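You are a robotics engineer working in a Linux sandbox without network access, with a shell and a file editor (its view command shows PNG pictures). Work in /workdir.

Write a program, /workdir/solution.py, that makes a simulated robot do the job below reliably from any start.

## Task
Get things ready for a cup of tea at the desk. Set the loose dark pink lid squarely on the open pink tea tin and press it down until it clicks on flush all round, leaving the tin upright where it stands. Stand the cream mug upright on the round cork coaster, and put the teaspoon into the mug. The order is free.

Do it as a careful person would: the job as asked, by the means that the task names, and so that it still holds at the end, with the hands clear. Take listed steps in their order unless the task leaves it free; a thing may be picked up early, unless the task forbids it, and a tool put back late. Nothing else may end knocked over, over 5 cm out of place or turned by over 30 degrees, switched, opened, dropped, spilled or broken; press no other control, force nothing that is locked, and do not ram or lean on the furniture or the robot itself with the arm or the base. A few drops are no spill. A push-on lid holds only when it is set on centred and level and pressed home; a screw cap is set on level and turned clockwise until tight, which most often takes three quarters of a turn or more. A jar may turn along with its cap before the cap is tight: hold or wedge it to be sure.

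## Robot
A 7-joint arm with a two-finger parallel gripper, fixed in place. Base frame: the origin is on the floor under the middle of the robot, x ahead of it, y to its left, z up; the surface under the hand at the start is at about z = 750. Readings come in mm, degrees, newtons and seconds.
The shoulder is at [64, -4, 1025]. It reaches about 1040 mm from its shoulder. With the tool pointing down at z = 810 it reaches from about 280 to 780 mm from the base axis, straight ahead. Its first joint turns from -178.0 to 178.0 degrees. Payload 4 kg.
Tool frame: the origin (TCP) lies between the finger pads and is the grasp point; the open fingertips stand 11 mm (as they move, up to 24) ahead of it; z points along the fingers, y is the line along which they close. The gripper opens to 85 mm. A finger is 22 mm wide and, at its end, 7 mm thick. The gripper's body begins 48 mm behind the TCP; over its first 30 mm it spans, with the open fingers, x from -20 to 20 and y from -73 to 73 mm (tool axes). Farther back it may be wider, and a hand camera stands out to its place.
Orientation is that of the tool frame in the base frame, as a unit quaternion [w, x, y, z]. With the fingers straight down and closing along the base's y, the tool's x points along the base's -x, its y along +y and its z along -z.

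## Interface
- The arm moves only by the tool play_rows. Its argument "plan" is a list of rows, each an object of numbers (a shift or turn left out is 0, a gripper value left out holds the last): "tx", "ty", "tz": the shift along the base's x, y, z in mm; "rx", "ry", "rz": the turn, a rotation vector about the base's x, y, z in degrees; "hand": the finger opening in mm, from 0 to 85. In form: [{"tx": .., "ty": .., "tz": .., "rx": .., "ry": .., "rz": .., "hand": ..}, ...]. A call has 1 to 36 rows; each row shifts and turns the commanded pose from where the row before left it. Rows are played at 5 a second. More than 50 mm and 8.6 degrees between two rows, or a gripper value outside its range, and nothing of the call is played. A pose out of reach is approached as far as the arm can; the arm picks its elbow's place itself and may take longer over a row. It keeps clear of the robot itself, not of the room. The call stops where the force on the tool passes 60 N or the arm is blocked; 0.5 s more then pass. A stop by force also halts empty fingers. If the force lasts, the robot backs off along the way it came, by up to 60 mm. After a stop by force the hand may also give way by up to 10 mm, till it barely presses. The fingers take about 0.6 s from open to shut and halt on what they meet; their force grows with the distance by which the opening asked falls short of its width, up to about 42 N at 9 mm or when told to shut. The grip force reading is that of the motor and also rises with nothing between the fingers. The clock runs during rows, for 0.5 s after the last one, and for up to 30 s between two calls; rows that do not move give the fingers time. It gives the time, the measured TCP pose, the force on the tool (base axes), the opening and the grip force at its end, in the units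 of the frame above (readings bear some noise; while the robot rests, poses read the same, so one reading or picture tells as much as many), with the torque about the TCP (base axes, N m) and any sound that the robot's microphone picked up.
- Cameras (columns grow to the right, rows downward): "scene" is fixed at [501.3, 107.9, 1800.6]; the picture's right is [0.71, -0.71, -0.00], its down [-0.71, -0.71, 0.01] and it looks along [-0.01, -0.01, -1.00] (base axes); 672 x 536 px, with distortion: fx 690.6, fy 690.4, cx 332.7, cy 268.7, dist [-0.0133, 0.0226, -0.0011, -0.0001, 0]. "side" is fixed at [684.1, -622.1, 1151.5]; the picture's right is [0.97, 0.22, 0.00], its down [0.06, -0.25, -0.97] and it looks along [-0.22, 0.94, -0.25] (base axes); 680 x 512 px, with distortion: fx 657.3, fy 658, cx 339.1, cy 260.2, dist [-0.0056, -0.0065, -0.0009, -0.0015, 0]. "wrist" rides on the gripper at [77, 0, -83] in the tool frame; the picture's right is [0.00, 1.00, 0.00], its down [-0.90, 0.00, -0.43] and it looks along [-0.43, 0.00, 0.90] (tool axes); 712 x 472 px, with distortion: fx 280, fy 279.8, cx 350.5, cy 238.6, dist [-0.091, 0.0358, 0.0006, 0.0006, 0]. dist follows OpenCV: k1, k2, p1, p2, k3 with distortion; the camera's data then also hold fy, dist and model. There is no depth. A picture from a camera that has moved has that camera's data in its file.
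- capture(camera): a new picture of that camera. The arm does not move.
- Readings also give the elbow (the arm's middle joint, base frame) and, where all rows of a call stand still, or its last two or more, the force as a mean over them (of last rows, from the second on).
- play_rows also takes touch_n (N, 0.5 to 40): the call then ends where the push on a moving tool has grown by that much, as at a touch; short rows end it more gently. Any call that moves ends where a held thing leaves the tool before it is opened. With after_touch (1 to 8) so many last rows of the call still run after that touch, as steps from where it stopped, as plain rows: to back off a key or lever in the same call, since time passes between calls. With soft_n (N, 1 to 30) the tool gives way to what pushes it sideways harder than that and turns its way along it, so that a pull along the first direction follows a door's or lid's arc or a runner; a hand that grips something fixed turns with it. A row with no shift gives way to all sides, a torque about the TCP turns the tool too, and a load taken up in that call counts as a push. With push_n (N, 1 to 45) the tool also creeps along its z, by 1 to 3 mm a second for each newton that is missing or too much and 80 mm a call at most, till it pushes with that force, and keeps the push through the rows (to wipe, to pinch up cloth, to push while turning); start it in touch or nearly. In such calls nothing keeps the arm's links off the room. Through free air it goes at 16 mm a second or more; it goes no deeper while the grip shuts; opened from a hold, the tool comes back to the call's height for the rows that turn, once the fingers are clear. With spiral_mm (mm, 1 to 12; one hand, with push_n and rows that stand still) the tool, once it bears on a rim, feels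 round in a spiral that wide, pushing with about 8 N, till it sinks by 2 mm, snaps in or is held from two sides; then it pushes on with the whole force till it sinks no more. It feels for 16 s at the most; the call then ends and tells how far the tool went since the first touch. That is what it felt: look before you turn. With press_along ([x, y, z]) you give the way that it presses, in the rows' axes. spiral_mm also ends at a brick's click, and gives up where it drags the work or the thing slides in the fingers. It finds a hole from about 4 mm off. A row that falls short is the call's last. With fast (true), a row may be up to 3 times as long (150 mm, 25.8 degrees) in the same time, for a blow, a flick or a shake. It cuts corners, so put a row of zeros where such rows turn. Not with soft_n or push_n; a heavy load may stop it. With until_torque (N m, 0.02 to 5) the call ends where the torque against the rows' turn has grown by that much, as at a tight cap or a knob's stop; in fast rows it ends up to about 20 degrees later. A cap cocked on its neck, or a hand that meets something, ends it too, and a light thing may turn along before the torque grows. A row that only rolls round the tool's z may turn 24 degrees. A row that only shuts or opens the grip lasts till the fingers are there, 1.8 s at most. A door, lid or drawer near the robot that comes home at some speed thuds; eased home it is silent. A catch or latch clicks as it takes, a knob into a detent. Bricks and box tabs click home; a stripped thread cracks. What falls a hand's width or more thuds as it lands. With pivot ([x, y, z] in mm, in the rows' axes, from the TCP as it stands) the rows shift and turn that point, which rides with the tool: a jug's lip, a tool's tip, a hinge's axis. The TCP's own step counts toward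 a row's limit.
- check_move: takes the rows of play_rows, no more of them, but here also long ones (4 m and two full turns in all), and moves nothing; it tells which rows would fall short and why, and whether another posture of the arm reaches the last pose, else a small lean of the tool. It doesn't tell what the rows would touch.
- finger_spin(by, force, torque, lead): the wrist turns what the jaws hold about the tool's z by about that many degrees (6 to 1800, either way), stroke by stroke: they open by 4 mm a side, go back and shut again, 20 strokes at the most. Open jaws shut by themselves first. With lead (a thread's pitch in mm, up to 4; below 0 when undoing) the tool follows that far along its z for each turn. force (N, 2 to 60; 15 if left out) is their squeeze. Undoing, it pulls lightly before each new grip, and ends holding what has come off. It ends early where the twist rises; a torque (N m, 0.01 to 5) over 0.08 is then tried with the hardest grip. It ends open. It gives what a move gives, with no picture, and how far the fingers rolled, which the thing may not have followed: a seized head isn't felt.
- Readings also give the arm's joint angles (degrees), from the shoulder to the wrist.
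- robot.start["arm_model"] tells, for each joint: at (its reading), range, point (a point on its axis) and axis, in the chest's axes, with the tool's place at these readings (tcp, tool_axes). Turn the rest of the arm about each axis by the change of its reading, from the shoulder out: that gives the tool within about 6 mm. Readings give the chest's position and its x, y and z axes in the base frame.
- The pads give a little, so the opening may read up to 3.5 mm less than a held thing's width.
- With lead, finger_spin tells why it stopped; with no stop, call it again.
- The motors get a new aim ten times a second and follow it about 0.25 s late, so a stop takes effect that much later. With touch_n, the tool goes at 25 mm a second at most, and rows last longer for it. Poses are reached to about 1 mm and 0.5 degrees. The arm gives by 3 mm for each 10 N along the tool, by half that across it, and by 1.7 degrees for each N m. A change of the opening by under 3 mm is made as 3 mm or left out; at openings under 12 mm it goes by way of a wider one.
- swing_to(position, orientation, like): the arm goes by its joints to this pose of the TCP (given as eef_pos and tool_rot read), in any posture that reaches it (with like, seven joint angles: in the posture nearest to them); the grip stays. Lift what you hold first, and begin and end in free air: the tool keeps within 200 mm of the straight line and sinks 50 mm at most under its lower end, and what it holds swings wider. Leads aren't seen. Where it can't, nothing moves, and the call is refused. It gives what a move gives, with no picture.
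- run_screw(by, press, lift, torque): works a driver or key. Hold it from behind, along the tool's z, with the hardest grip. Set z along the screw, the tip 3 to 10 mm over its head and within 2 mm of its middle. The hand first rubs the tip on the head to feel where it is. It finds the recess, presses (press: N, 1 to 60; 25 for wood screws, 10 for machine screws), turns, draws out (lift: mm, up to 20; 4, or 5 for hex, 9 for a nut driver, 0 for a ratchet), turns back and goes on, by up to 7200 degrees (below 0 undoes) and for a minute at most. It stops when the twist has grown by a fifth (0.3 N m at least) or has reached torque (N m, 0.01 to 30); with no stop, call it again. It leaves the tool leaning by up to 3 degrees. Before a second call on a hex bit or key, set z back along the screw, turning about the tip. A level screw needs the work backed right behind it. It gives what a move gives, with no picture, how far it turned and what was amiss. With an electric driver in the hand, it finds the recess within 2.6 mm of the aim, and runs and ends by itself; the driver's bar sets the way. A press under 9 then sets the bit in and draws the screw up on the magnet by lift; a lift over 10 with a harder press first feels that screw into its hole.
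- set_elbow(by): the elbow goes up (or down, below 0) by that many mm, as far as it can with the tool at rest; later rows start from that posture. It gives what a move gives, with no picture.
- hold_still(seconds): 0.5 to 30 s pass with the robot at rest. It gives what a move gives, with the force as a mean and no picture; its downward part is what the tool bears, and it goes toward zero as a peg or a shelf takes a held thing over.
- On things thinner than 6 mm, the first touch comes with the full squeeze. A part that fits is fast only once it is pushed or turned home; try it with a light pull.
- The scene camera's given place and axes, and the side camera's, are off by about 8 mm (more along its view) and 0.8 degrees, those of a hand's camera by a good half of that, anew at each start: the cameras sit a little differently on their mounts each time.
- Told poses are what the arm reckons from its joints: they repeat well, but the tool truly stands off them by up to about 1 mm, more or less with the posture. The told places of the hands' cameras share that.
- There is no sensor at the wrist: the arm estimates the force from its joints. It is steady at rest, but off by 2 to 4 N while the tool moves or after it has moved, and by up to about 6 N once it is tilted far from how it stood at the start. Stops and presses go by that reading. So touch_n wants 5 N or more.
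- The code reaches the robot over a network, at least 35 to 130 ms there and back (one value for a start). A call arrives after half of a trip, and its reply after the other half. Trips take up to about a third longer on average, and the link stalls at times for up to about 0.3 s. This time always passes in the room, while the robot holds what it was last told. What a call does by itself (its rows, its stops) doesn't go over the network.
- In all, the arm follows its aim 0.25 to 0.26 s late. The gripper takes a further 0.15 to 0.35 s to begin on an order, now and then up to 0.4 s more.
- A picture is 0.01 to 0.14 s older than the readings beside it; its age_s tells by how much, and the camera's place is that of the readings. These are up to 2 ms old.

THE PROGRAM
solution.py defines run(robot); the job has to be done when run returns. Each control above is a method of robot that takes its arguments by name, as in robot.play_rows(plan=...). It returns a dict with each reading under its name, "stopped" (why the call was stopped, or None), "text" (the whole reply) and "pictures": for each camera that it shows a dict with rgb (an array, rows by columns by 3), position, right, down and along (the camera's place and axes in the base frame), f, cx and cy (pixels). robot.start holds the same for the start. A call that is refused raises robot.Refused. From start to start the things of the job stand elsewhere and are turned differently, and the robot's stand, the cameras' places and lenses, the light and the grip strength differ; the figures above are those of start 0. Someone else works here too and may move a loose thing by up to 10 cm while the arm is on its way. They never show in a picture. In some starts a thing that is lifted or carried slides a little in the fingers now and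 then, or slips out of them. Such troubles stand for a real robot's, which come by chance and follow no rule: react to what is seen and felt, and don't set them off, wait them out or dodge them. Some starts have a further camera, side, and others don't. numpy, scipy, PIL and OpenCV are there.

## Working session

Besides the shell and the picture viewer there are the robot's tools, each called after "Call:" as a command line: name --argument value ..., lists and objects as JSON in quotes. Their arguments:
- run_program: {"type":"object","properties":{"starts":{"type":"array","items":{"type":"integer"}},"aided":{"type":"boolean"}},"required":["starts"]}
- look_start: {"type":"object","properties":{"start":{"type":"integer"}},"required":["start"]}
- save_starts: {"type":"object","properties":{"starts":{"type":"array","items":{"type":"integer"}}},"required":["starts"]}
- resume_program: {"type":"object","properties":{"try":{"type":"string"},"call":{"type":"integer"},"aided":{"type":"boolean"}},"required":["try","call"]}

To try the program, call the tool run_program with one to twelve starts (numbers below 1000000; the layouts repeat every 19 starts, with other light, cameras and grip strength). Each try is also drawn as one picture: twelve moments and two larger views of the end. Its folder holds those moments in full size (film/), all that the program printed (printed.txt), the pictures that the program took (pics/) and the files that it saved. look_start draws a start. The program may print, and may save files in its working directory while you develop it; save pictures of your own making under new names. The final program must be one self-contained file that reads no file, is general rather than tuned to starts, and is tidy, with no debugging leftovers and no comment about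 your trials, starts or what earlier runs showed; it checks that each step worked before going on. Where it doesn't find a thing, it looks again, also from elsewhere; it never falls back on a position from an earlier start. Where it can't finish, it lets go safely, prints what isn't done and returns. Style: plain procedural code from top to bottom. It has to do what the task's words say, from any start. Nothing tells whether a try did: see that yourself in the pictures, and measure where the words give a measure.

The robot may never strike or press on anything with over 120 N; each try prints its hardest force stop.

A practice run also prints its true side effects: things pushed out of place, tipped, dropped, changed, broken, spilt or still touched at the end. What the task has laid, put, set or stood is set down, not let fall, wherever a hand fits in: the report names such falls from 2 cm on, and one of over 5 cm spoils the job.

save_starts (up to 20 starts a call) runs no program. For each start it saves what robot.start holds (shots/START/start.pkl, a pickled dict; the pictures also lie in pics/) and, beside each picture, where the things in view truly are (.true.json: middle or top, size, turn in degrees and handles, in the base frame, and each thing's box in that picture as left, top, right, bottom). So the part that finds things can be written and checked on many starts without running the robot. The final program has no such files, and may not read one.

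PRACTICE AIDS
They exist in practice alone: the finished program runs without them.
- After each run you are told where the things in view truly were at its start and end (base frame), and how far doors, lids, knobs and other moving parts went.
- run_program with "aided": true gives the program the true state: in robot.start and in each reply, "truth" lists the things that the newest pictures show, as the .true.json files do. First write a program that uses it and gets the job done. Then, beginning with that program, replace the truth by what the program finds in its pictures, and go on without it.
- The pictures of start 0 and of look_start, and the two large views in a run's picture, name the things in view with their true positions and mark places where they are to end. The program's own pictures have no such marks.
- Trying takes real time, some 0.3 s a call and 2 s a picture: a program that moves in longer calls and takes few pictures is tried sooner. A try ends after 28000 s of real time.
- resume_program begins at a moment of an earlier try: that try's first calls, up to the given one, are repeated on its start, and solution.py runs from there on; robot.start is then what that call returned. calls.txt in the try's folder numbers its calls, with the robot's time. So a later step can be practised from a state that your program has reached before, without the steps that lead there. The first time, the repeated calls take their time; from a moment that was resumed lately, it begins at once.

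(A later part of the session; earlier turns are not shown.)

View /workdir/v/sc1.png

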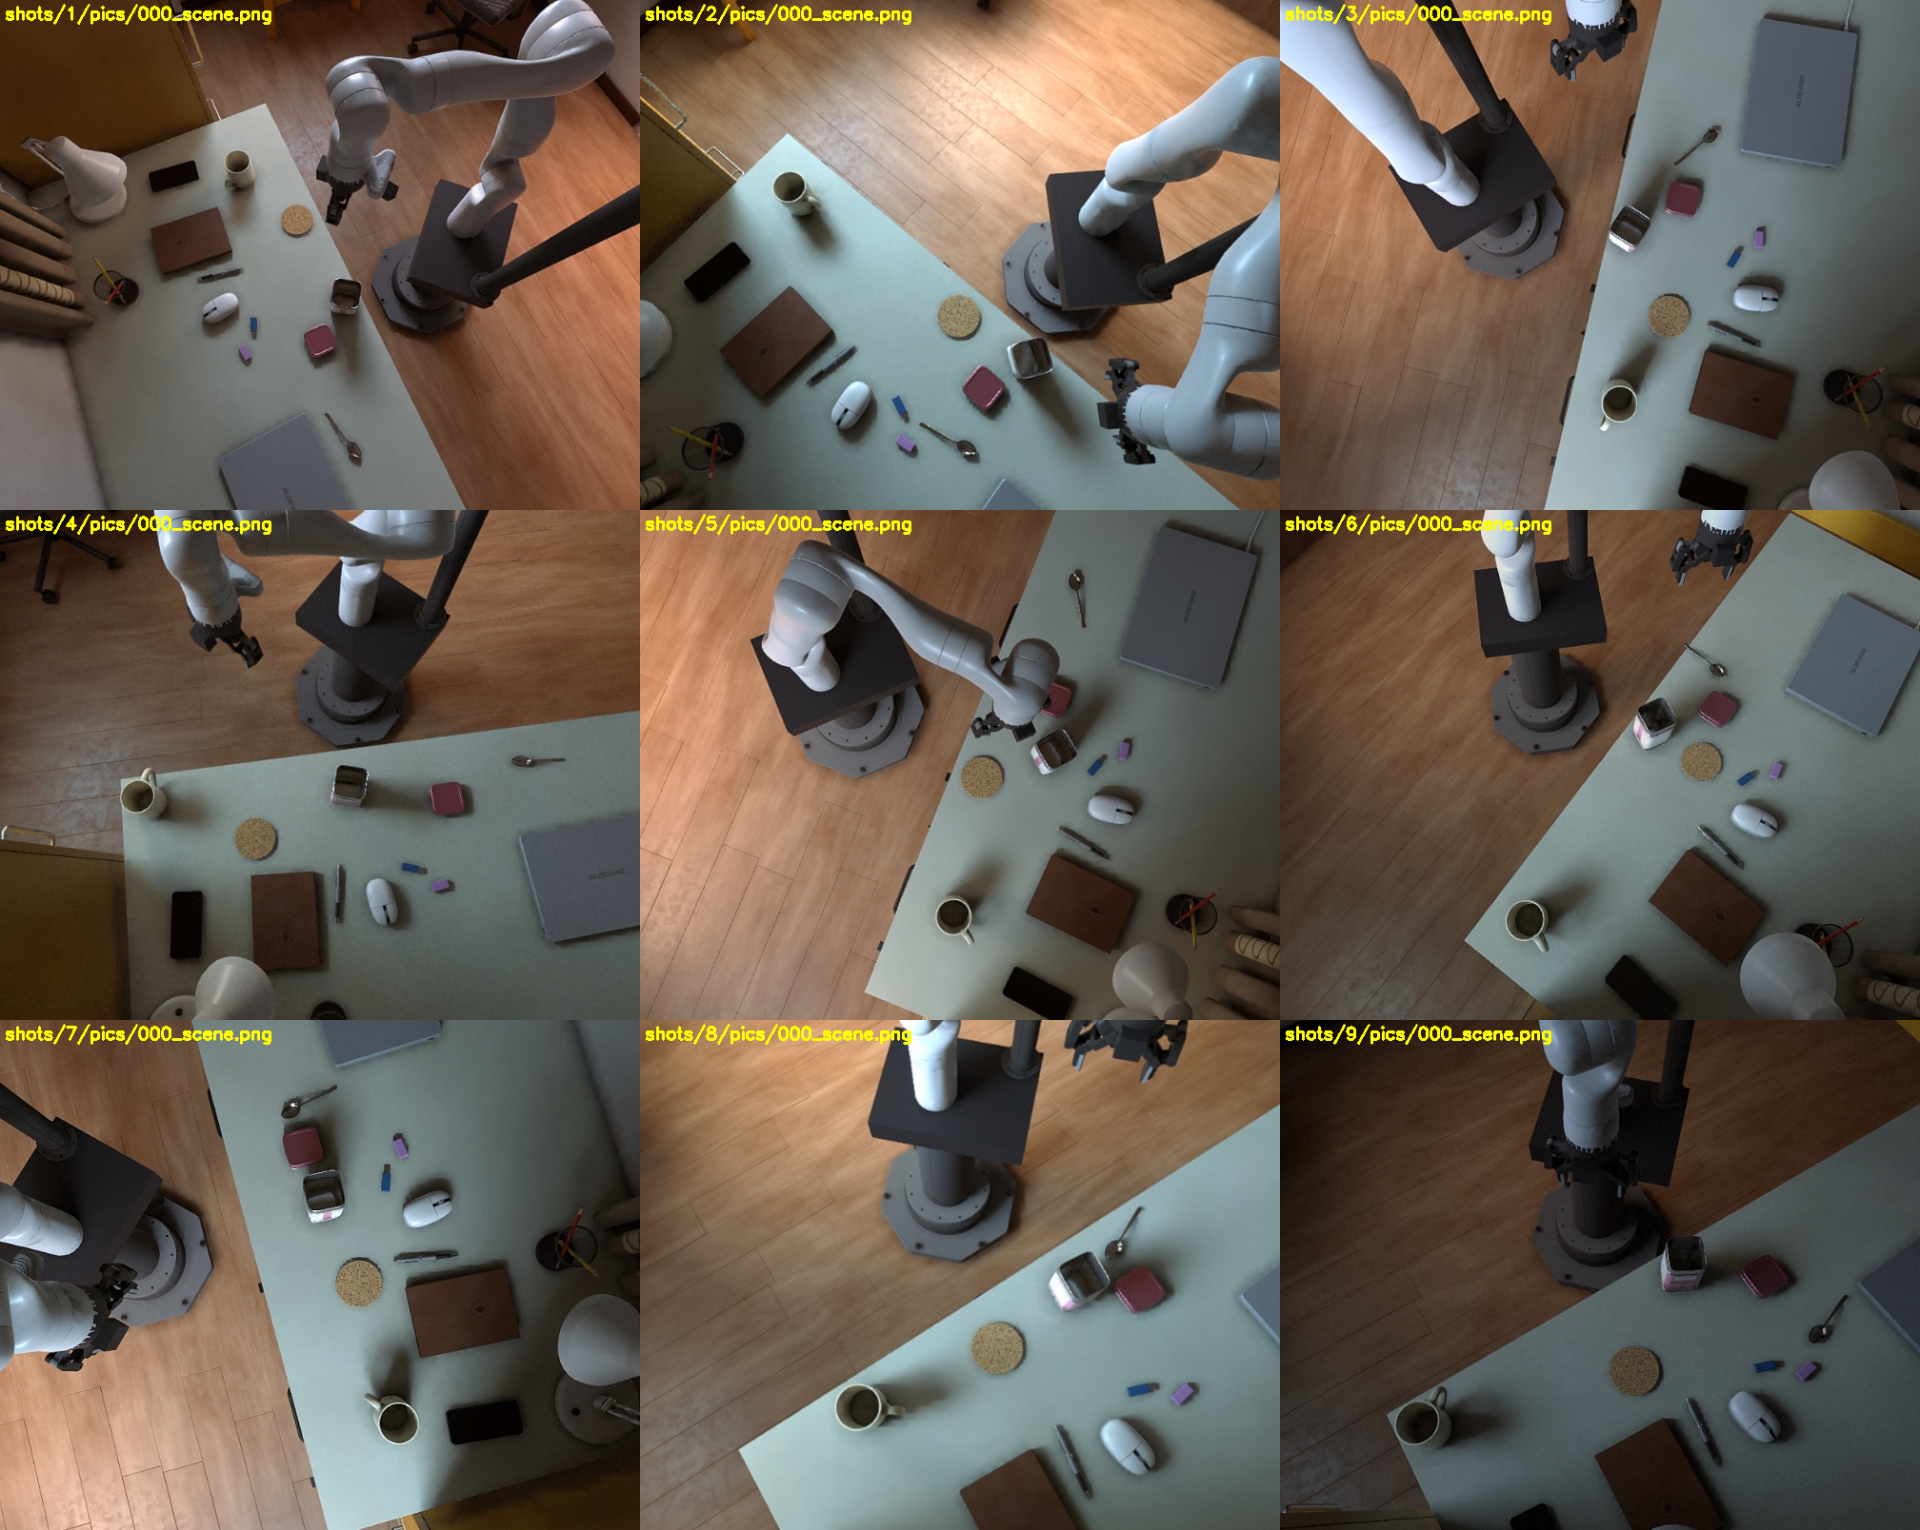

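View /workdir/v/sc2.png

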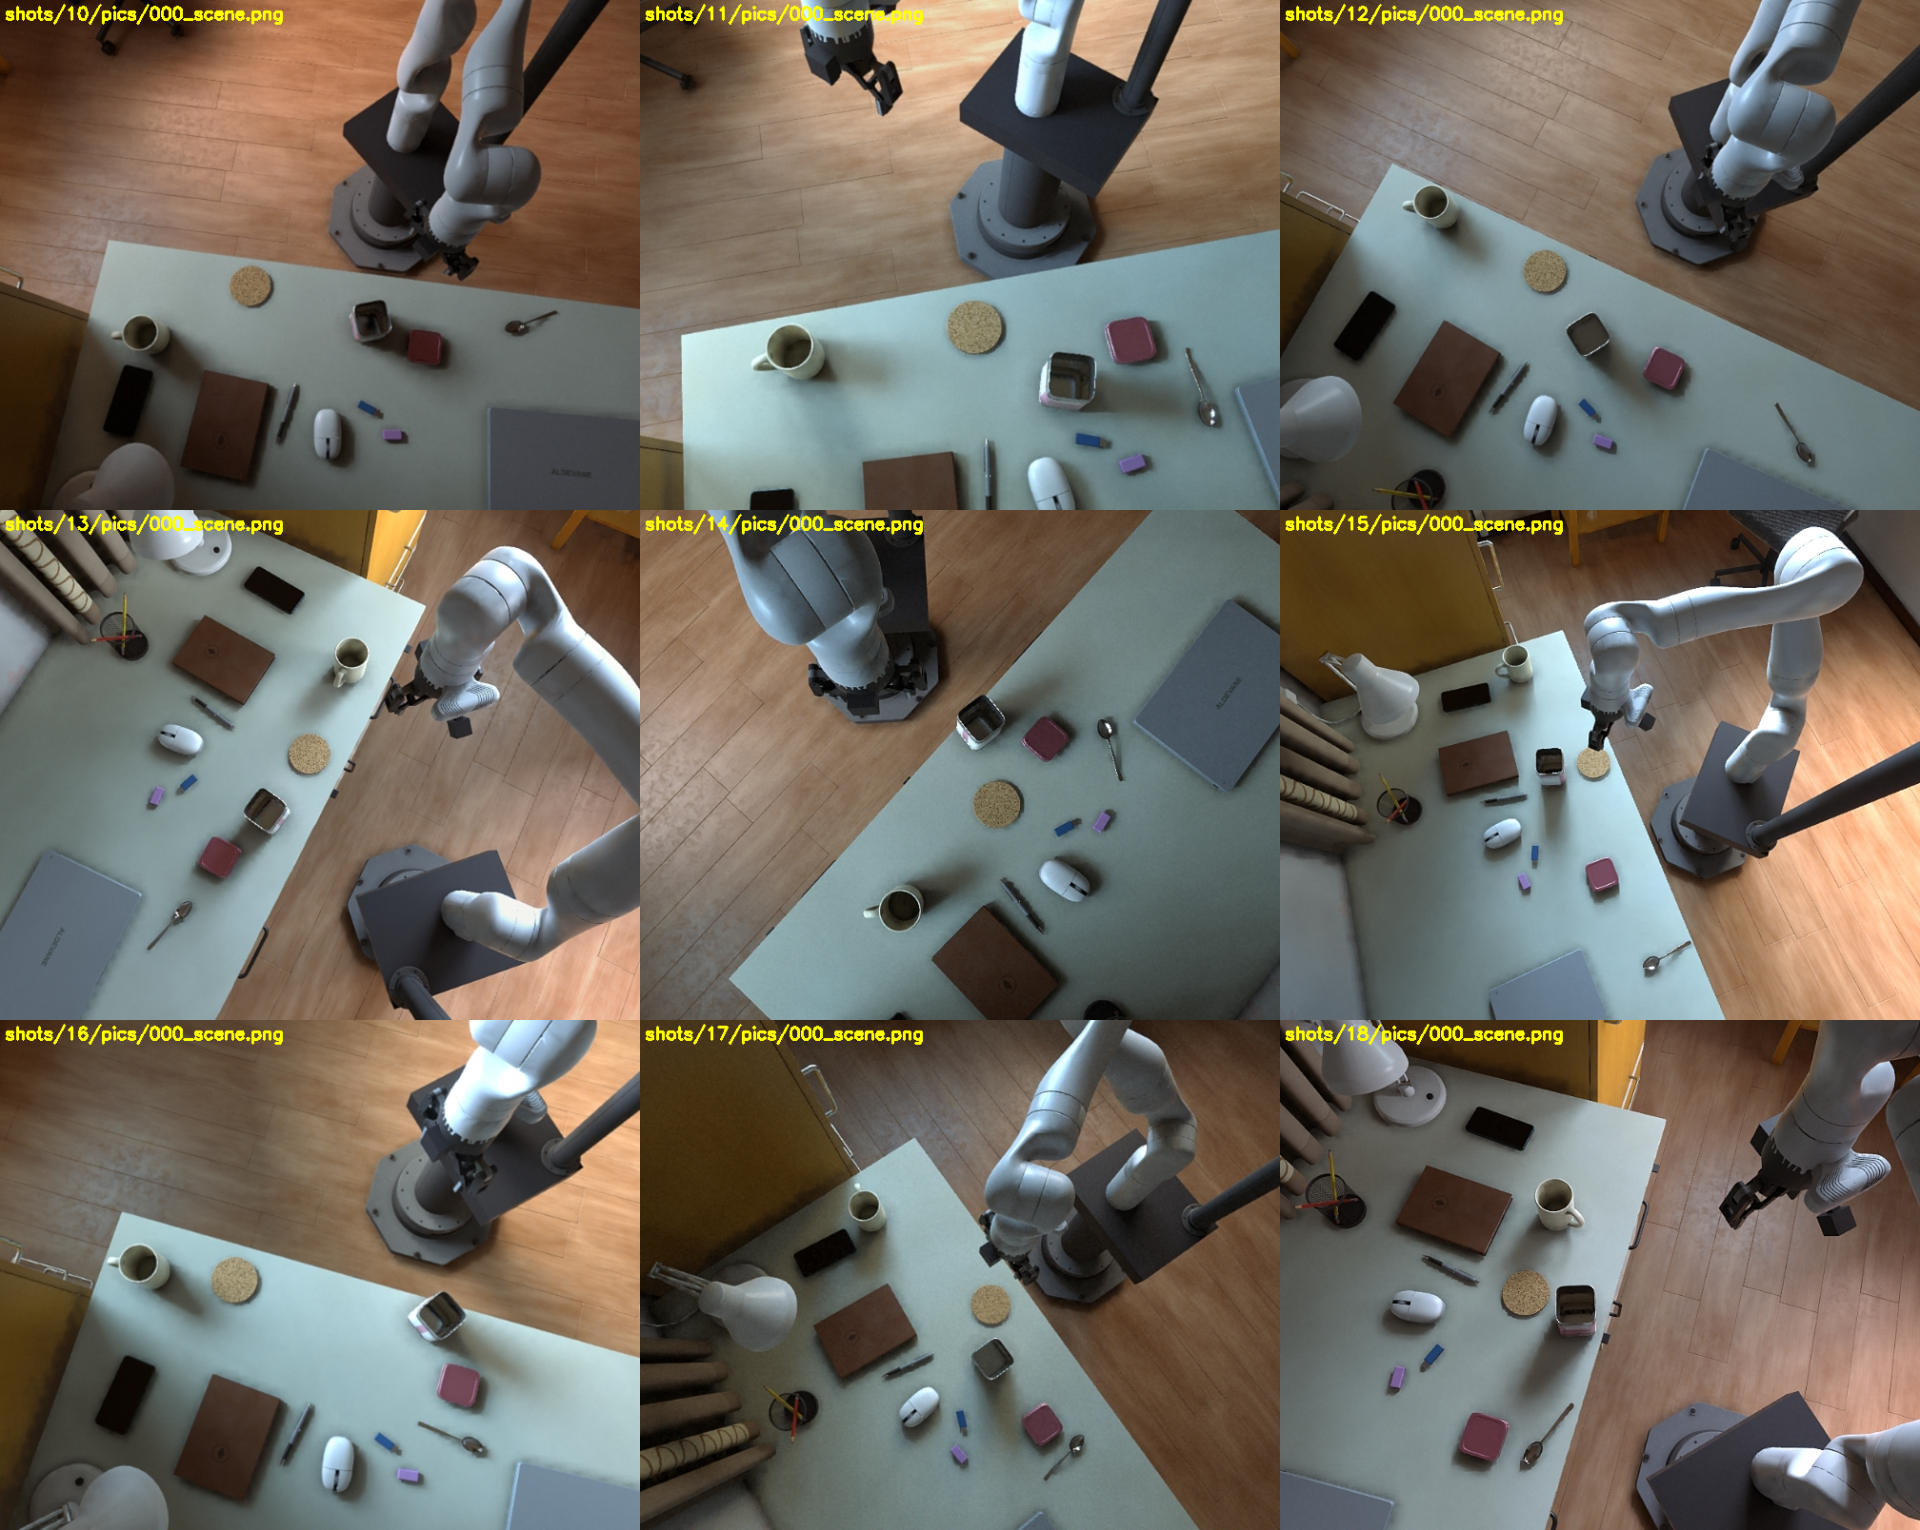

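View /workdir/v/wr1.png

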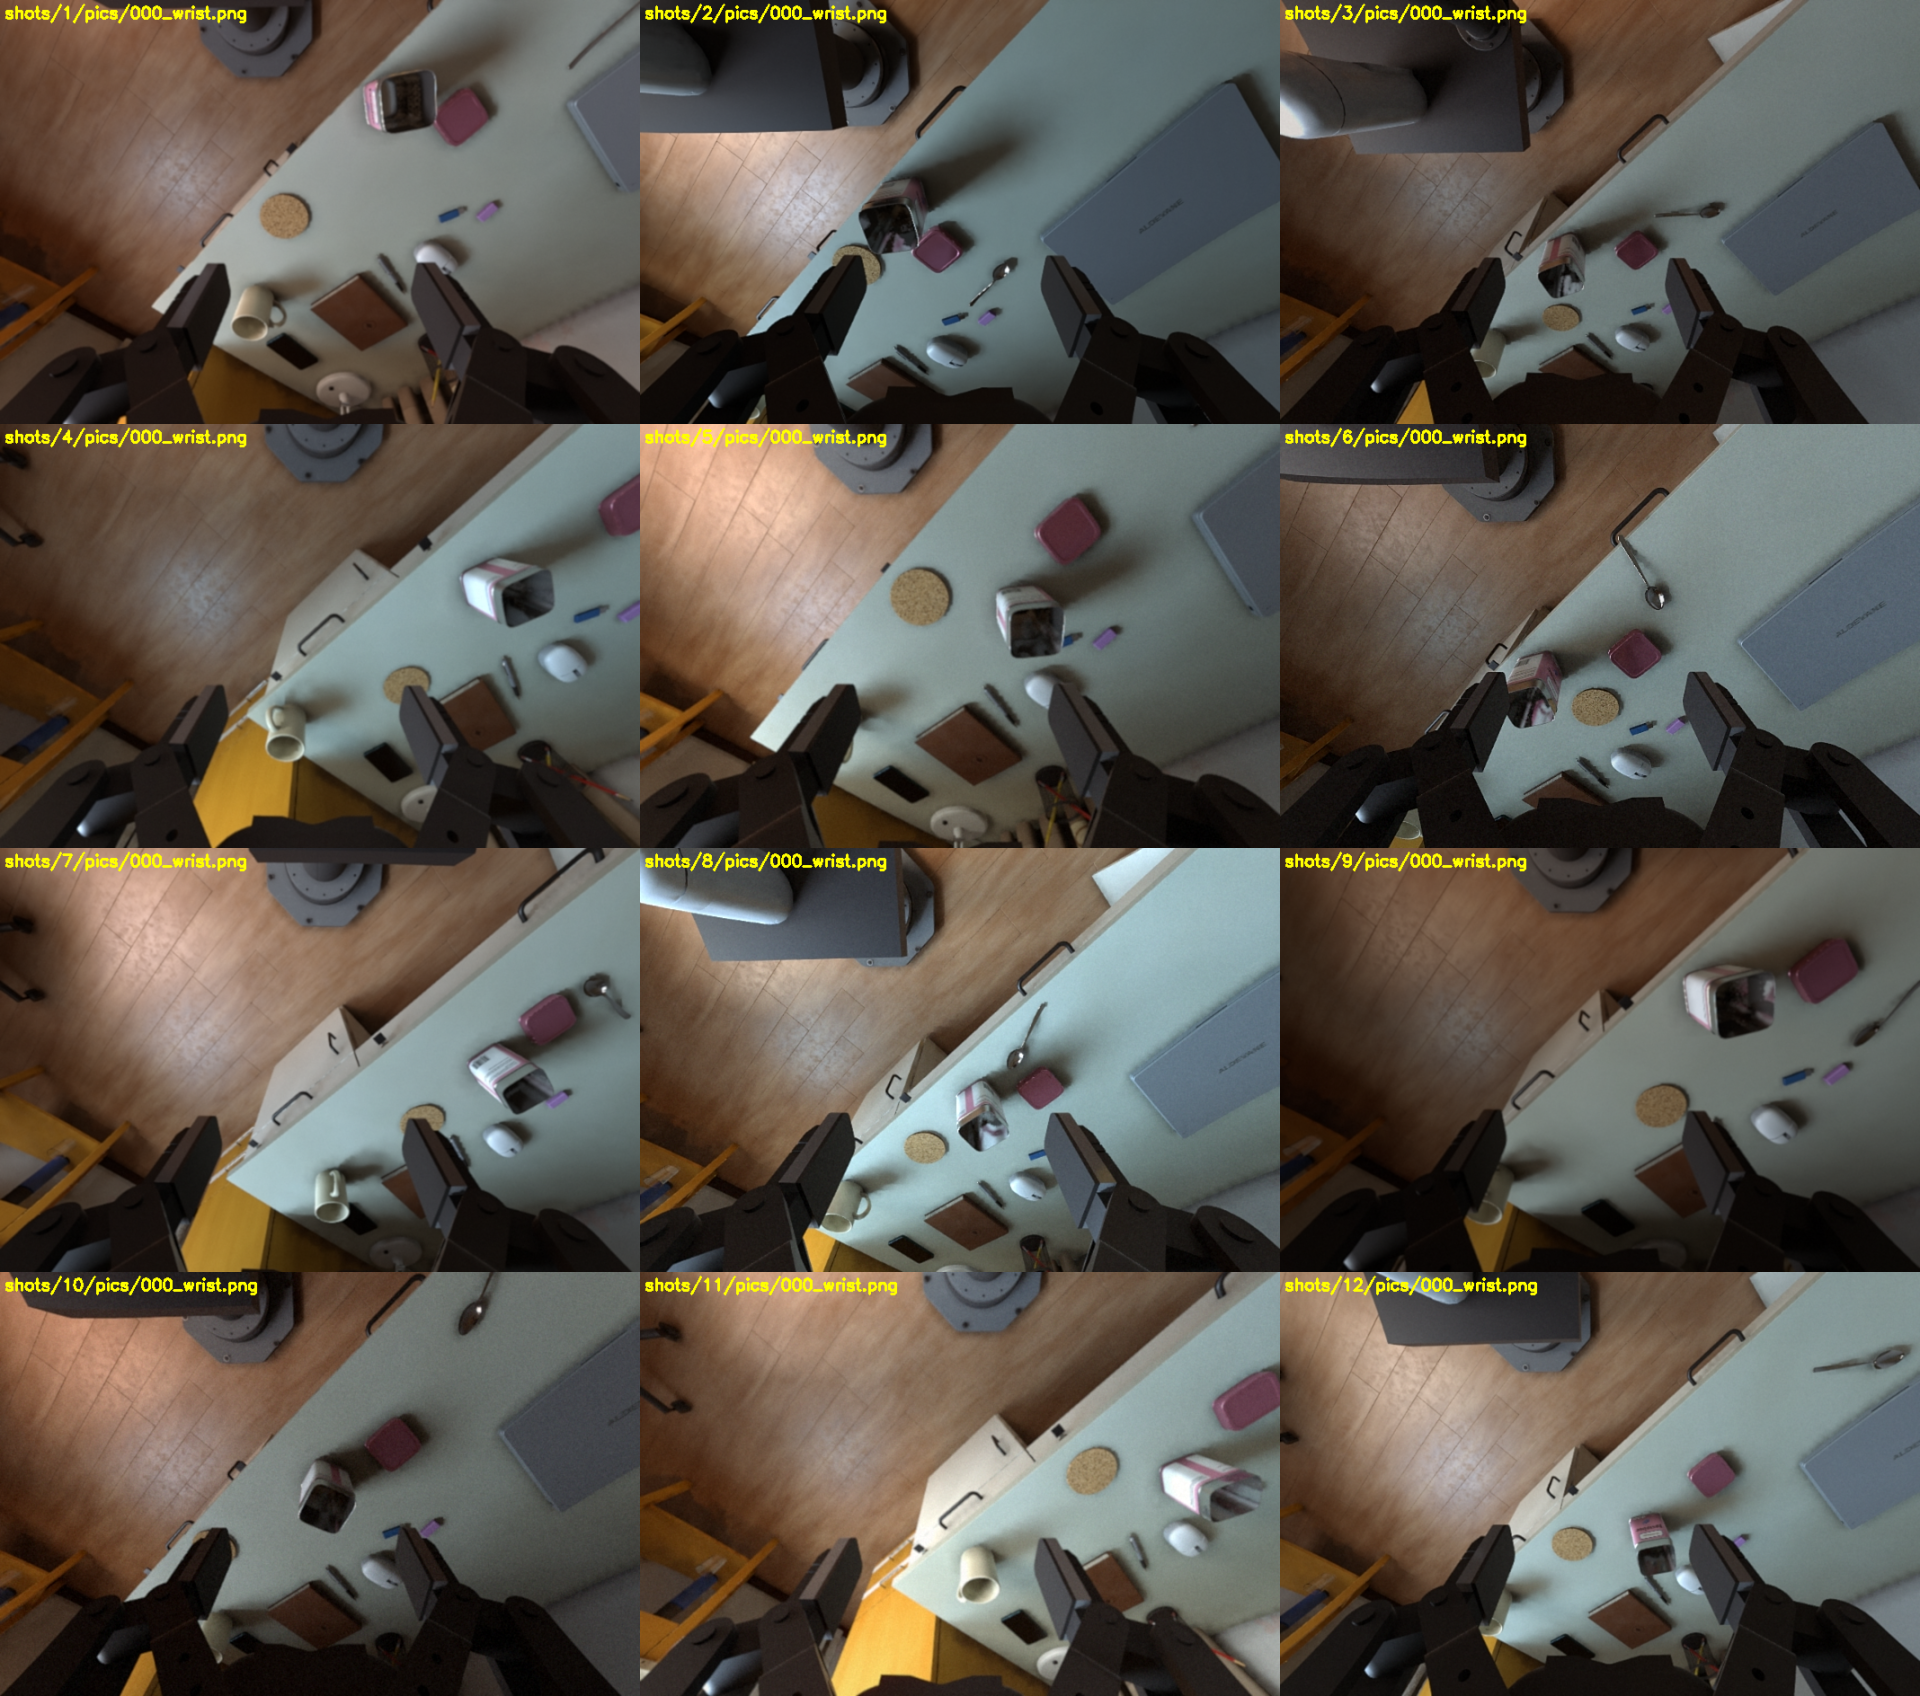

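View /workdir/v/si1.png

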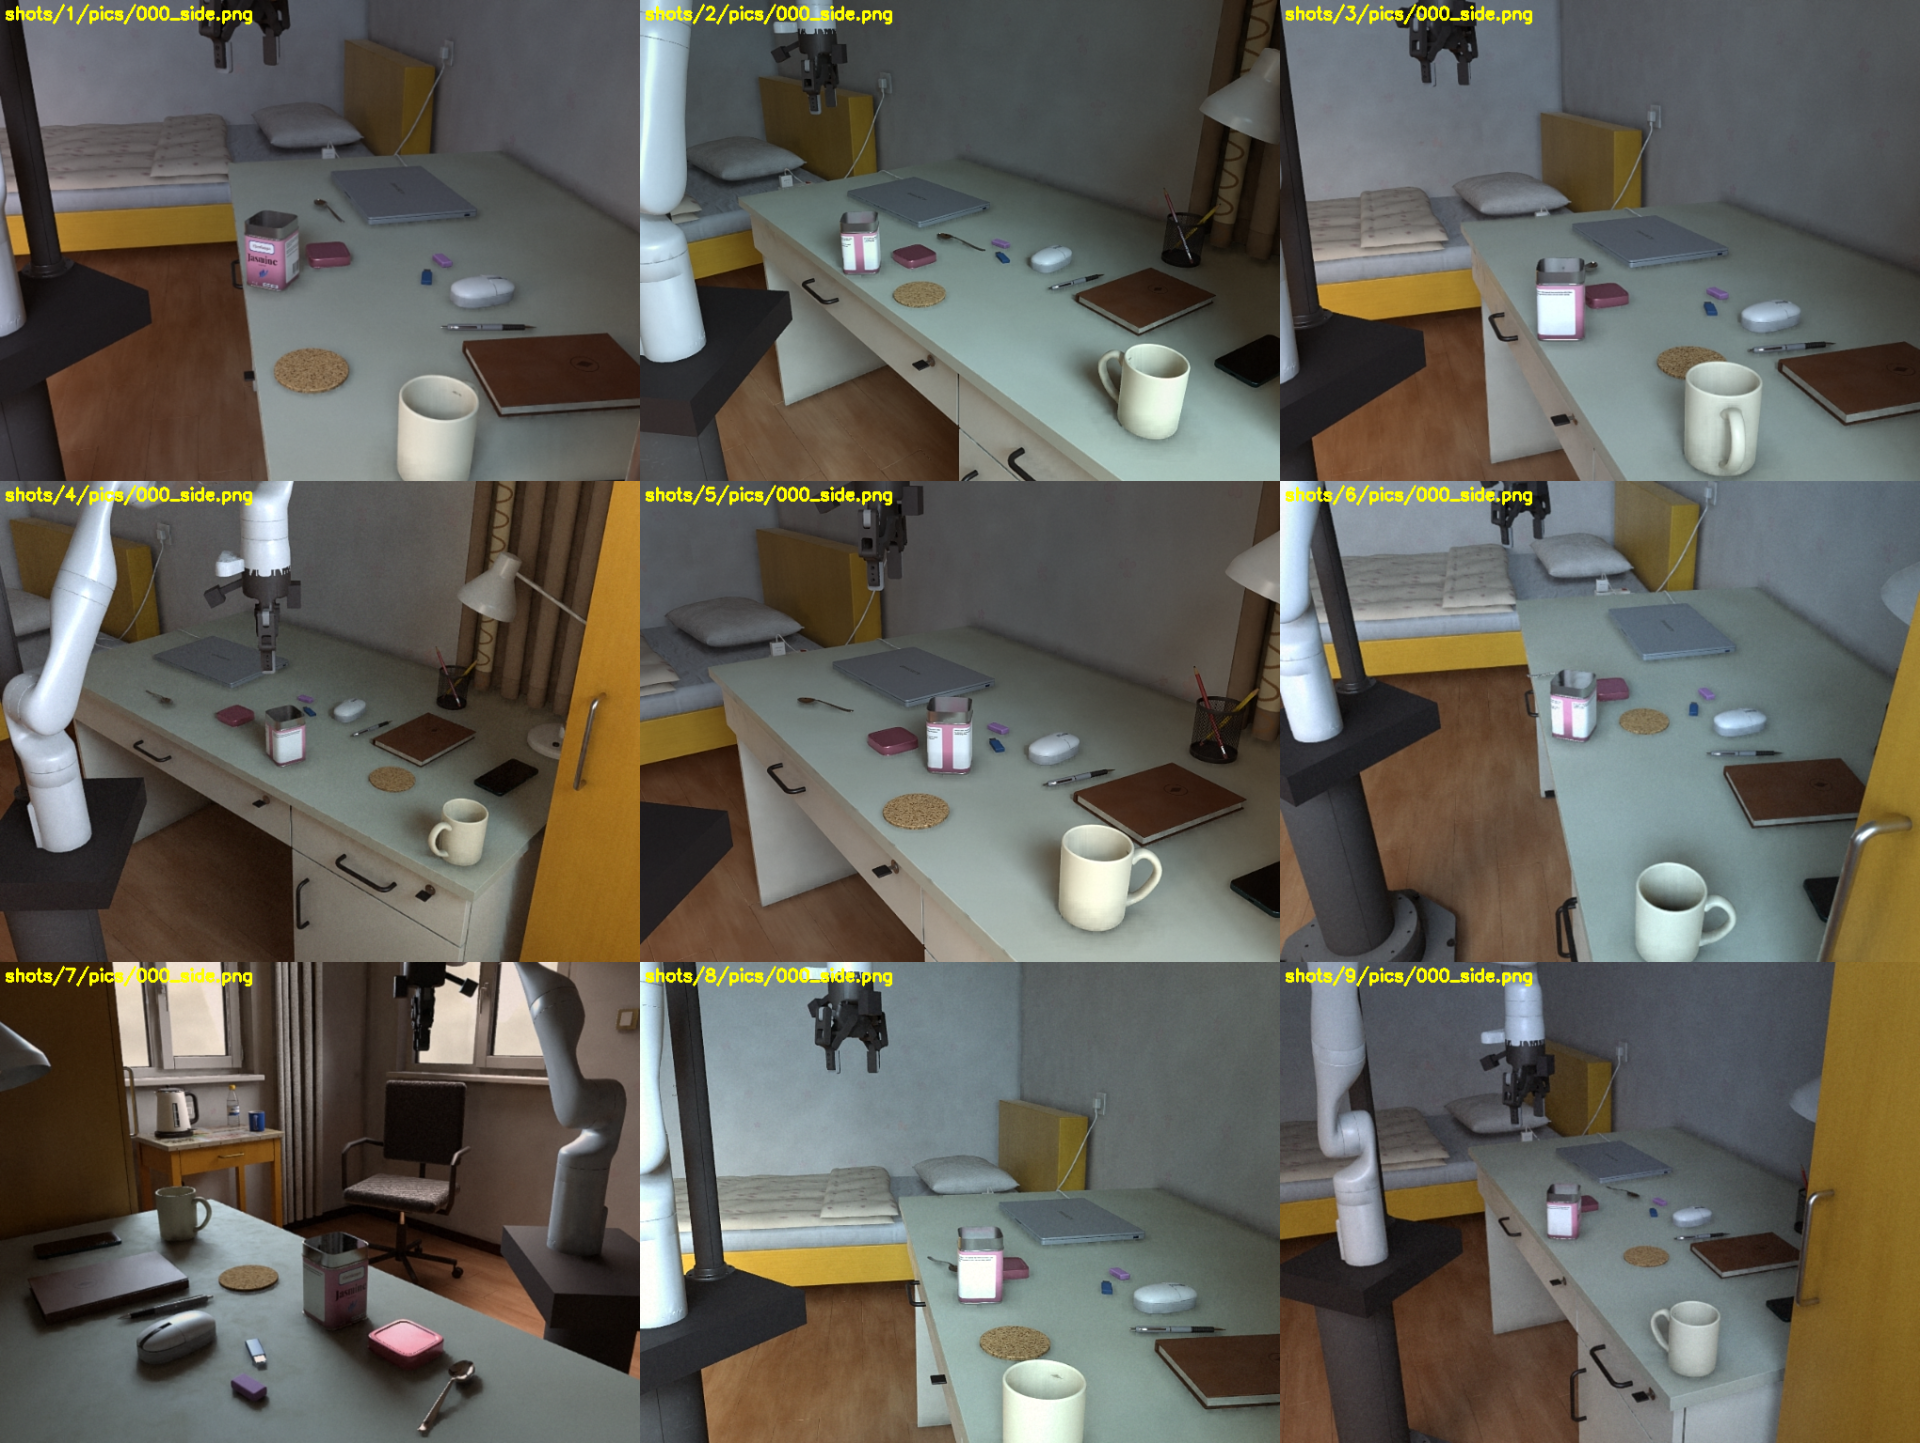

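```bash
cd /workdir; python3 -c "
import pickle,json,numpy as np
from scipy.spatial.transform import Rotation as R
np.set_printoptions(precision=2,suppress=True)
names={}
for i in range(20):
    s=pickle.load(open(f'shots/{i}/start.pkl','rb'))
    q=s['tool_rot'];T=R.from_quat(q[1:]+q[:1]).as_matrix();c=s['pictures']['wrist']
    print(i,T.T@(c['position']-s['eef_pos']),T.T@c['along'],c['f'],c['fy'],c['cx'],c['cy'],c['dist'],s['chest position'],s['joint angles'])
    for cam in s['pictures']:
        for x in json.load(open(f'shots/{i}/pics/000_{cam}.true.json'))['things']:
            names.setdefault(x['name'],{})[i]=(x.get('centre'),x.get('size'),x.get('yaw'))
for k,v in names.items():
    if k not in('tea tin','mug','coaster','teaspoon'): print(k,v)
"
```

```text
0 [ 76.8  -0.9 -82.2] [-0.43  0.    0.9 ] 280.0 279.8 350.5 238.6 [-0.09  0.04  0.    0.    0.  ] [-0.0, 0.1, 1025.0] [40.9, 14.6, -0.1, 67.6, 0.0, 97.8, 139.0]
1 [ 76.9  -1.1 -81.9] [-0.43  0.    0.9 ] 280.0 279.8 350.5 238.6 [-0.09  0.04  0.    0.    0.  ] [0.1, -0.2, 1024.8] [28.2, 13.5, -9.3, 74.6, 2.2, 92.1, 142.8]
2 [ 76.8   -0.95 -82.3 ] [-0.43  0.    0.9 ] 280.0 279.8 350.5 238.6 [-0.09  0.04  0.    0.    0.  ] [0.0, -0.2, 1024.6] [73.2, 17.5, 1.2, 80.2, -0.4, 82.3, 108.1]
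3 [ 77.2   -0.85 -82.  ] [-0.43 -0.    0.9 ] 280.0 279.8 350.5 238.6 [-0.09  0.04  0.    0.    0.  ] [-0.2, -0.1, 1024.8] [76.6, 5.9, 0.1, 82.7, 0.0, 91.4, 103.6]
4 [ 77.2   -0.95 -82.1 ] [-0.43  0.    0.9 ] 280.0 279.8 350.5 238.6 [-0.09  0.04  0.    0.    0.  ] [-0.0, 0.2, 1025.0] [49.5, 33.2, 96.4, 81.7, -33.6, 100.4, -138.8]
5 [ 77.   -0.9 -82.2] [-0.43  0.    0.9 ] 280.0 279.8 350.5 238.6 [-0.09  0.04  0.    0.    0.  ] [0.1, 0.2, 1024.7] [43.2, 21.2, 0.6, 71.9, -0.2, 87.0, 137.4]
6 [ 77.8   -0.94 -81.8 ] [-0.43 -0.    0.9 ] 280.0 279.8 350.5 238.6 [-0.09  0.04  0.    0.    0.  ] [-0.1, 0.1, 1024.8] [58.4, 18.3, 1.2, 78.3, -0.4, 83.4, 122.9]
7 [ 77.1  -0.8 -82.2] [-0.43  0.    0.9 ] 280.0 279.8 350.5 238.6 [-0.09  0.04  0.    0.    0.  ] [0.1, 0.1, 1024.7] [107.8, -35.4, 65.6, 92.3, 32.6, 101.9, 140.6]
8 [ 77.1   -1.15 -82.1 ] [-0.43 -0.    0.9 ] 280.0 279.8 350.5 238.6 [-0.09  0.04  0.    0.    0.  ] [-0.0, -0.0, 1024.7] [61.5, 4.1, -0.8, 86.3, 0.1, 89.5, 117.7]
9 [ 77.1  -0.9 -82.1] [-0.43  0.    0.9 ] 280.0 279.8 350.5 238.6 [-0.09  0.04  0.    0.    0.  ] [0.0, 0.0, 1024.8] [-36.4, 25.0, -75.2, 88.2, 24.3, 85.4, 140.6]
10 [ 77.2  -1.1 -82.2] [-0.43 -0.    0.9 ] 280.0 279.8 350.5 238.6 [-0.09  0.04  0.    0.    0.  ] [0.0, -0.1, 1024.9] [50.3, 14.3, 2.7, 79.3, -0.7, 86.4, 132.3]
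11 [ 76.9  -0.9 -82.3] [-0.43  0.    0.9 ] 280.0 279.8 350.5 238.6 [-0.09  0.04  0.    0.    0.  ] [-0.2, -0.1, 1024.6] [9.7, 12.5, 32.4, 79.6, -6.7, 89.8, -157.8]
12 [ 77.4   -0.55 -82.2 ] [-0.43  0.    0.9 ] 280.0 279.8 350.5 238.6 [-0.09  0.04  0.    0.    0.  ] [0.0, -0.1, 1024.7] [46.3, 2.7, -1.0, 84.1, 0.1, 93.2, 132.8]
13 [ 77.  -1. -82.] [-0.43  0.    0.9 ] 280.0 279.8 350.5 238.6 [-0.09  0.04  0.    0.    0.  ] [0.2, 0.0, 1024.9] [-41.4, 24.5, -70.6, 78.0, 23.0, 93.1, 153.9]
14 [ 77.2   -1.05 -82.3 ] [-0.43 -0.    0.9 ] 280.0 279.8 350.5 238.6 [-0.09  0.04  0.    0.    0.  ] [0.1, 0.0, 1024.7] [-10.3, 16.8, -44.4, 76.6, 11.7, 91.1, 147.4]
15 [ 77.    -0.95 -81.9 ] [-0.43  0.    0.9 ] 280.0 279.8 350.5 238.6 [-0.09  0.04  0.    0.    0.  ] [-0.1, -0.0, 1024.8] [-4.0, 17.7, -42.9, 84.9, 12.1, 82.0, 140.8]
16 [ 77.3   -1.15 -82.  ] [-0.43 -0.    0.9 ] 280.0 279.8 350.5 238.6 [-0.09  0.04  0.    0.    0.  ] [-0.0, -0.1, 1024.6] [19.5, 1.2, -5.9, 86.1, 0.1, 92.7, 154.7]
17 [ 77.1   -0.94 -82.  ] [-0.43 -0.    0.9 ] 280.0 279.8 350.5 238.6 [-0.09  0.04  0.    0.    0.  ] [-0.1, -0.2, 1024.9] [-44.4, 37.8, -82.8, 83.0, 37.4, 91.1, 144.3]
18 [ 77.04  -1.   -82.05] [-0.43 -0.    0.9 ] 280.0 279.8 350.5 238.6 [-0.09  0.04  0.    0.    0.  ] [-0.0, 0.0, 1024.9] [19.3, 8.1, 35.9, 77.7, -4.8, 95.6, -164.2]
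19 [ 75.7   -1.25 -79.4 ] [-0.43  0.    0.9 ] 280.0 279.8 350.5 238.6 [-0.09  0.04  0.    0.    0.  ] [0.0, -0.1, 1024.7] [113.6, -21.2, 74.0, 85.8, 20.6, 99.6, 143.0]
lid {0: ([382.0, 382.0, 759.0], [82.0, 82.0, 18.0], -45.0), 2: ([382.0, 382.0, 759.0], [82.0, 82.0, 18.0], -45.0), 5: ([346.0, 488.0, 759.0], [82.0, 82.0, 18.0], -45.0), 6: ([452.0, 453.0, 759.0], [82.0, 82.0, 18.0], -45.0), 10: ([382.0, 453.0, 759.0], [82.0, 82.0, 18.0], -45.0), 15: ([311.0, 453.0, 759.0], [82.0, 82.0, 18.0], -45.0)}
memory stick {5: ([536.0, 518.0, 754.0], [18.0, 8.0, 52.0], 25.0), 15: ([501.0, 482.0, 754.0], [18.0, 8.0, 52.0], 25.0)}
wide desk drawer key {5: ([445.0, 213.0, 685.0], None, None), 9: ([480.0, 178.0, 685.0], None, None), 15: ([410.0, 178.0, 685.0], None, None), 17: ([465.0, 86.0, 685.0], None, None)}
mouse battery cover {5: ([630.0, 484.0, 777.0], [60.0, 60.0, 16.0], -37.0), 15: ([594.0, 449.0, 777.0], [60.0, 60.0, 16.0], -37.0), 17: ([788.0, 147.0, 777.0], [60.0, 60.0, 16.0], -82.0)}
pen {15: ([657.0, 375.0, 755.0], [142.0, 12.0, 10.0], 35.0), 17: ([780.0, 50.0, 755.0], [142.0, 12.0, 10.0], -10.0)}
```

```bash
cd /workdir; cat > solution.py <<'E'
import numpy as np, pickle
from scipy.spatial.transform import Rotation as Rot
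def rot_of(r):
    q=list(r['tool_rot']); return Rot.from_quat(q[1:]+q[:1])
def down(yaw): return Rot.from_euler('z',yaw,degrees=True)*Rot.from_quat([0,1,0,0])
def run(robot):
    st={'p':np.array(robot.start['eef_pos']),'R':rot_of(robot.start)}
    log=[]
    def move(p,R,**k):
        d=np.array(p)-st['p']; rv=(R*st['R'].inv()).as_rotvec(degrees=True)
        n=int(max(np.linalg.norm(d)/40,np.linalg.norm(rv)/8))+1
        rows=[dict(tx=d[0]/n,ty=d[1]/n,tz=d[2]/n,rx=rv[0]/n,ry=rv[1]/n,rz=rv[2]/n,**k) for i in range(n)]+[{}]
        r=robot.play_rows(plan=rows); st['p']=np.array(p,float); st['R']=R
        print(np.round(p),r['eef_pos'],r['stopped'],list(r['pictures']),r['clock'],r['force'],r['joint angles'])
        return r
    def snap(tag):
        r=robot.capture(camera='wrist'); log.append((tag,r)); return r
    T={t['name']:t for t in robot.start['truth']}
    print(T)
    first=True
    for name,z in (('lid',768),('tea tin',863),('coaster',756),('mug',845),('teaspoon',757)):
        c=np.array(T[name]['centre'],float)
        for yaw,h in ((0,130),(70,130),(140,130),(40,60)):
            R=down(yaw)
            p=np.array([c[0],c[1],max(z+h,900)])-R.apply([50,0,0])
            r=move(p,R)
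            s=snap(name); log[-1]=(name,s,r)
            if first: print(r['text']); print(s['text']); print(s.keys()); first=False
        move(st['p']*[1,1,0]+[0,0,990],st['R'])
    for w in (60,30,0):
        r=robot.play_rows(plan=[{'hand':w},{}]); s=snap('w'); log[-1]=('w',s,r); print(r['text'])
    print(robot.check_move(plan=[dict(tx=902-st['p'][0],ty=-70-st['p'][1],tz=830-st['p'][2])])['text'])
    pickle.dump(log,open('log.pkl','wb'))
E
```

```text
(no output)
```

Call:
run_program --starts '[0]' --aided true

```text
start 0: the program ran to its end; ended at 70 s after 52 calls; force stops 0; side effects: none; picture: runs/002_start0/film.png
truly, at the start (base frame, mm): tea tin middle [544.0, 310.0, 806.0], turned 16.0 degrees; mug middle [683.0, -24.0, 797.0], turned 54.0 degrees; coaster middle [494.0, 165.0, 753.0], turned 173.0 degrees; teaspoon middle [444.0, 498.0, 757.0], turned -173.0 degrees; lid middle [382.0, 382.0, 759.0], turned -45.0 degrees
truly, at the end (base frame, mm): tea tin middle [544.0, 310.0, 806.0], turned 16.0 degrees; mug middle [683.0, -24.0, 797.0], turned 54.0 degrees; coaster middle [494.0, 165.0, 753.0], turned 173.0 degrees; teaspoon middle [444.0, 498.0, 757.0], turned -173.0 degrees; eraser middle [565.0, 487.0, 755.0], turned -37.0 degrees; memory stick middle [572.0, 412.0, 754.0], turned 25.0 degrees; left mouse button middle [683.0, 425.0, 775.0], slid to -0.0 (shut 0.0, open 1.0); scroll wheel middle [696.0, 419.0, 773.0], turned to 0.0 degrees (shut 0.0, open 360.0); mouse battery cover middle [665.0, 378.0, 777.0], turned -37.0 degrees; mouse middle [679.0, 396.0, 759.0], turned -37.0 degrees; right mouse button middle [705.0, 408.0, 775.0], slid to -0.0 (shut 0.0, open 1.0); lid middle [382.0, 382.0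, 759.0], turned -45.0 degrees; pen middle [728.0, 304.0, 755.0], turned 35.0 degrees; wide desk drawer middle [276.0, 517.0, 636.0], slid to 0.0 (shut 0.0, open 340.0); laptop lid middle [306.0, 784.0, 765.0], turned to -0.0 degrees (shut 0.0, open 110.0); laptop middle [306.0, 784.0, 756.0], turned -42.0 degrees
truly, parts that move: left mouse button slides from 0 (shut) to 1 (open) mm: -0 at the start, -0 to -0 on the way, -0 at the end; scroll wheel turns from 0 (shut) to 360 (open) degrees: 0 at the start, 0 to 0 on the way, 0 at the end; right mouse button slides from 0 (shut) to 1 (open) mm: -0 at the start, -0 to -0 on the way, -0 at the end; wide desk drawer slides from 0 (shut) to 340 (open) mm: 0 at the start, 0 to 0 on the way, 0 at the end; wide desk drawer key turns from 0 (shut) to 90 (open) degrees: -0 at the start, -0 to -0 on the way, -0 at the end; laptop lid turns from 0 (shut) to 110 (open) degrees: -0 at the start, -0 to -0 on the way, -0 at the end; notebook cover turns from 0 (shut) to 170 (open) degrees: -0 at the start, -0 to -0 on the way, -0 at the end; small desk drawer slides from 0 (shut) to 340 (open) mm: 0 at the start, 0 to 0 on the way, 0 at the end
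1]
[700.  23. 975.] [714.5, 84.8, 976.7] None [] 42.4 [1.8, -0.4, -0.4] [-5.8, 67.0, -82.0, 30.5, 71.0, 105.1, 153.0]
[645.   8. 975.] [689.1, 78.4, 975.5] None [] 44.5 [0.2, 1.0, -0.3] [-10.3, 73.1, -106.8, 42.1, 90.4, 113.2, 175.4]
[721.   8. 905.] [765.3, 78.2, 904.5] None [] 48.0 [1.0, 0.2, -1.1] [3.8, 75.8, -86.9, 7.9, 85.3, 103.3, 97.6]
[721.   8. 990.] [764.3, 77.1, 923.8] None [] 49.4 [-1.5, 0.5, -1.1] [6.4, 74.5, -85.8, 1.7, 85.6, 104.7, 101.3]
[494. 498. 900.] [552.7, 531.8, 839.7] None [] 53.4 [0.5, 0.7, 0.3] [46.6, 80.7, -70.8, 3.5, 71.0, 98.0, 22.6]
[461. 545. 900.] [530.7, 558.4, 839.0] None [] 56.9 [1.7, 1.4, -1.3] [50.5, 81.3, -89.5, 1.2, 89.9, 97.7, 63.5]
[406. 530. 900.] [474.1, 544.2, 839.7] None [] 59.8 [0.0, -0.5, 1.0] [36.7, 81.6, -94.3, 38.9, 87.8, 98.3, 109.3]
[482. 530. 900.] [549.6, 542.0, 838.8] None [] 63.9 [0.1, 2.0, -1.1] [48.4, 81.3, -88.9, 1.9, 89.7, 97.6, 35.1]
[482. 530. 990.] [549.8, 541.9, 838.8] None [] 64.8 [0.2, 2.0, -1.1] [48.4, 81.3, -88.9, 1.9, 89.7, 97.6, 35.1]
clock: 66.2
eef_pos: [549.7, 541.9, 838.8]
tool_rot: [0.008, 0.735, 0.678, 0.01]
force: [0.1, 2.1, -1.1]
mean force: [0.09, 2.04, -1.1]
torque: [-0.28, -0.05, -0.02]
width: 60.0
grip_force: 0.0
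joint angles: [48.4, 81.3, -88.9, 1.9, 89.7, 97.6, 35.1]
elbow: [344.1, 303.1, 1094.9]
joints allow a turn about the tool's z of: [210.0, -140.0]
chest position: [-0.0, 0.1, 1025.0]
chest axes: [[1.0, 0.0, 0.0], [0.0, 1.0, 0.0], [0.0, 0.0, 1.0]]
clock: 67.9
eef_pos: [549.8, 541.9, 838.8]
tool_rot: [0.008, 0.735, 0.678, 0.01]
force: [0.1, 2.0, -1.1]
mean force: [0.1, 2.05, -1.11]
torque: [-0.27, -0.03, -0.05]
width: 30.0
grip_force: 0.1
joint angles: [48.4, 81.3, -88.9, 1.9, 89.7, 97.6, 35.1]
elbow: [344.1, 303.1, 1094.9]
joints allow a turn about the tool's z of: [210.0, -140.0]
chest position: [-0.0, 0.1, 1025.0]
chest axes: [[1.0, 0.0, 0.0], [0.0, 1.0, 0.0], [0.0, 0.0, 1.0]]
clock: 69.6
eef_pos: [549.7, 541.9, 838.8]
tool_rot: [0.008, 0.735, 0.678, 0.01]
force: [0.1, 2.0, -1.0]
mean force: [0.09, 2.06, -1.12]
torque: [-0.28, -0.03, -0.03]
width: 0.0
grip_force: 31.4
joint angles: [48.4, 81.3, -88.9, 1.9, 89.7, 97.6, 35.1]
elbow: [344.1, 303.1, 1094.9]
joints allow a turn about the tool's z of: [210.0, -140.0]
chest position: [-0.0, 0.1, 1025.0]
chest axes: [[1.0, 0.0, 0.0], [0.0, 1.0, 0.0], [0.0, 0.0, 1.0]]
would fall short: row 1 (row 1: joint 4 at its end (1 is at the shoulder); short by 360.0 mm and 0.0 degrees; no clear posture reaches the last pose from here)
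```

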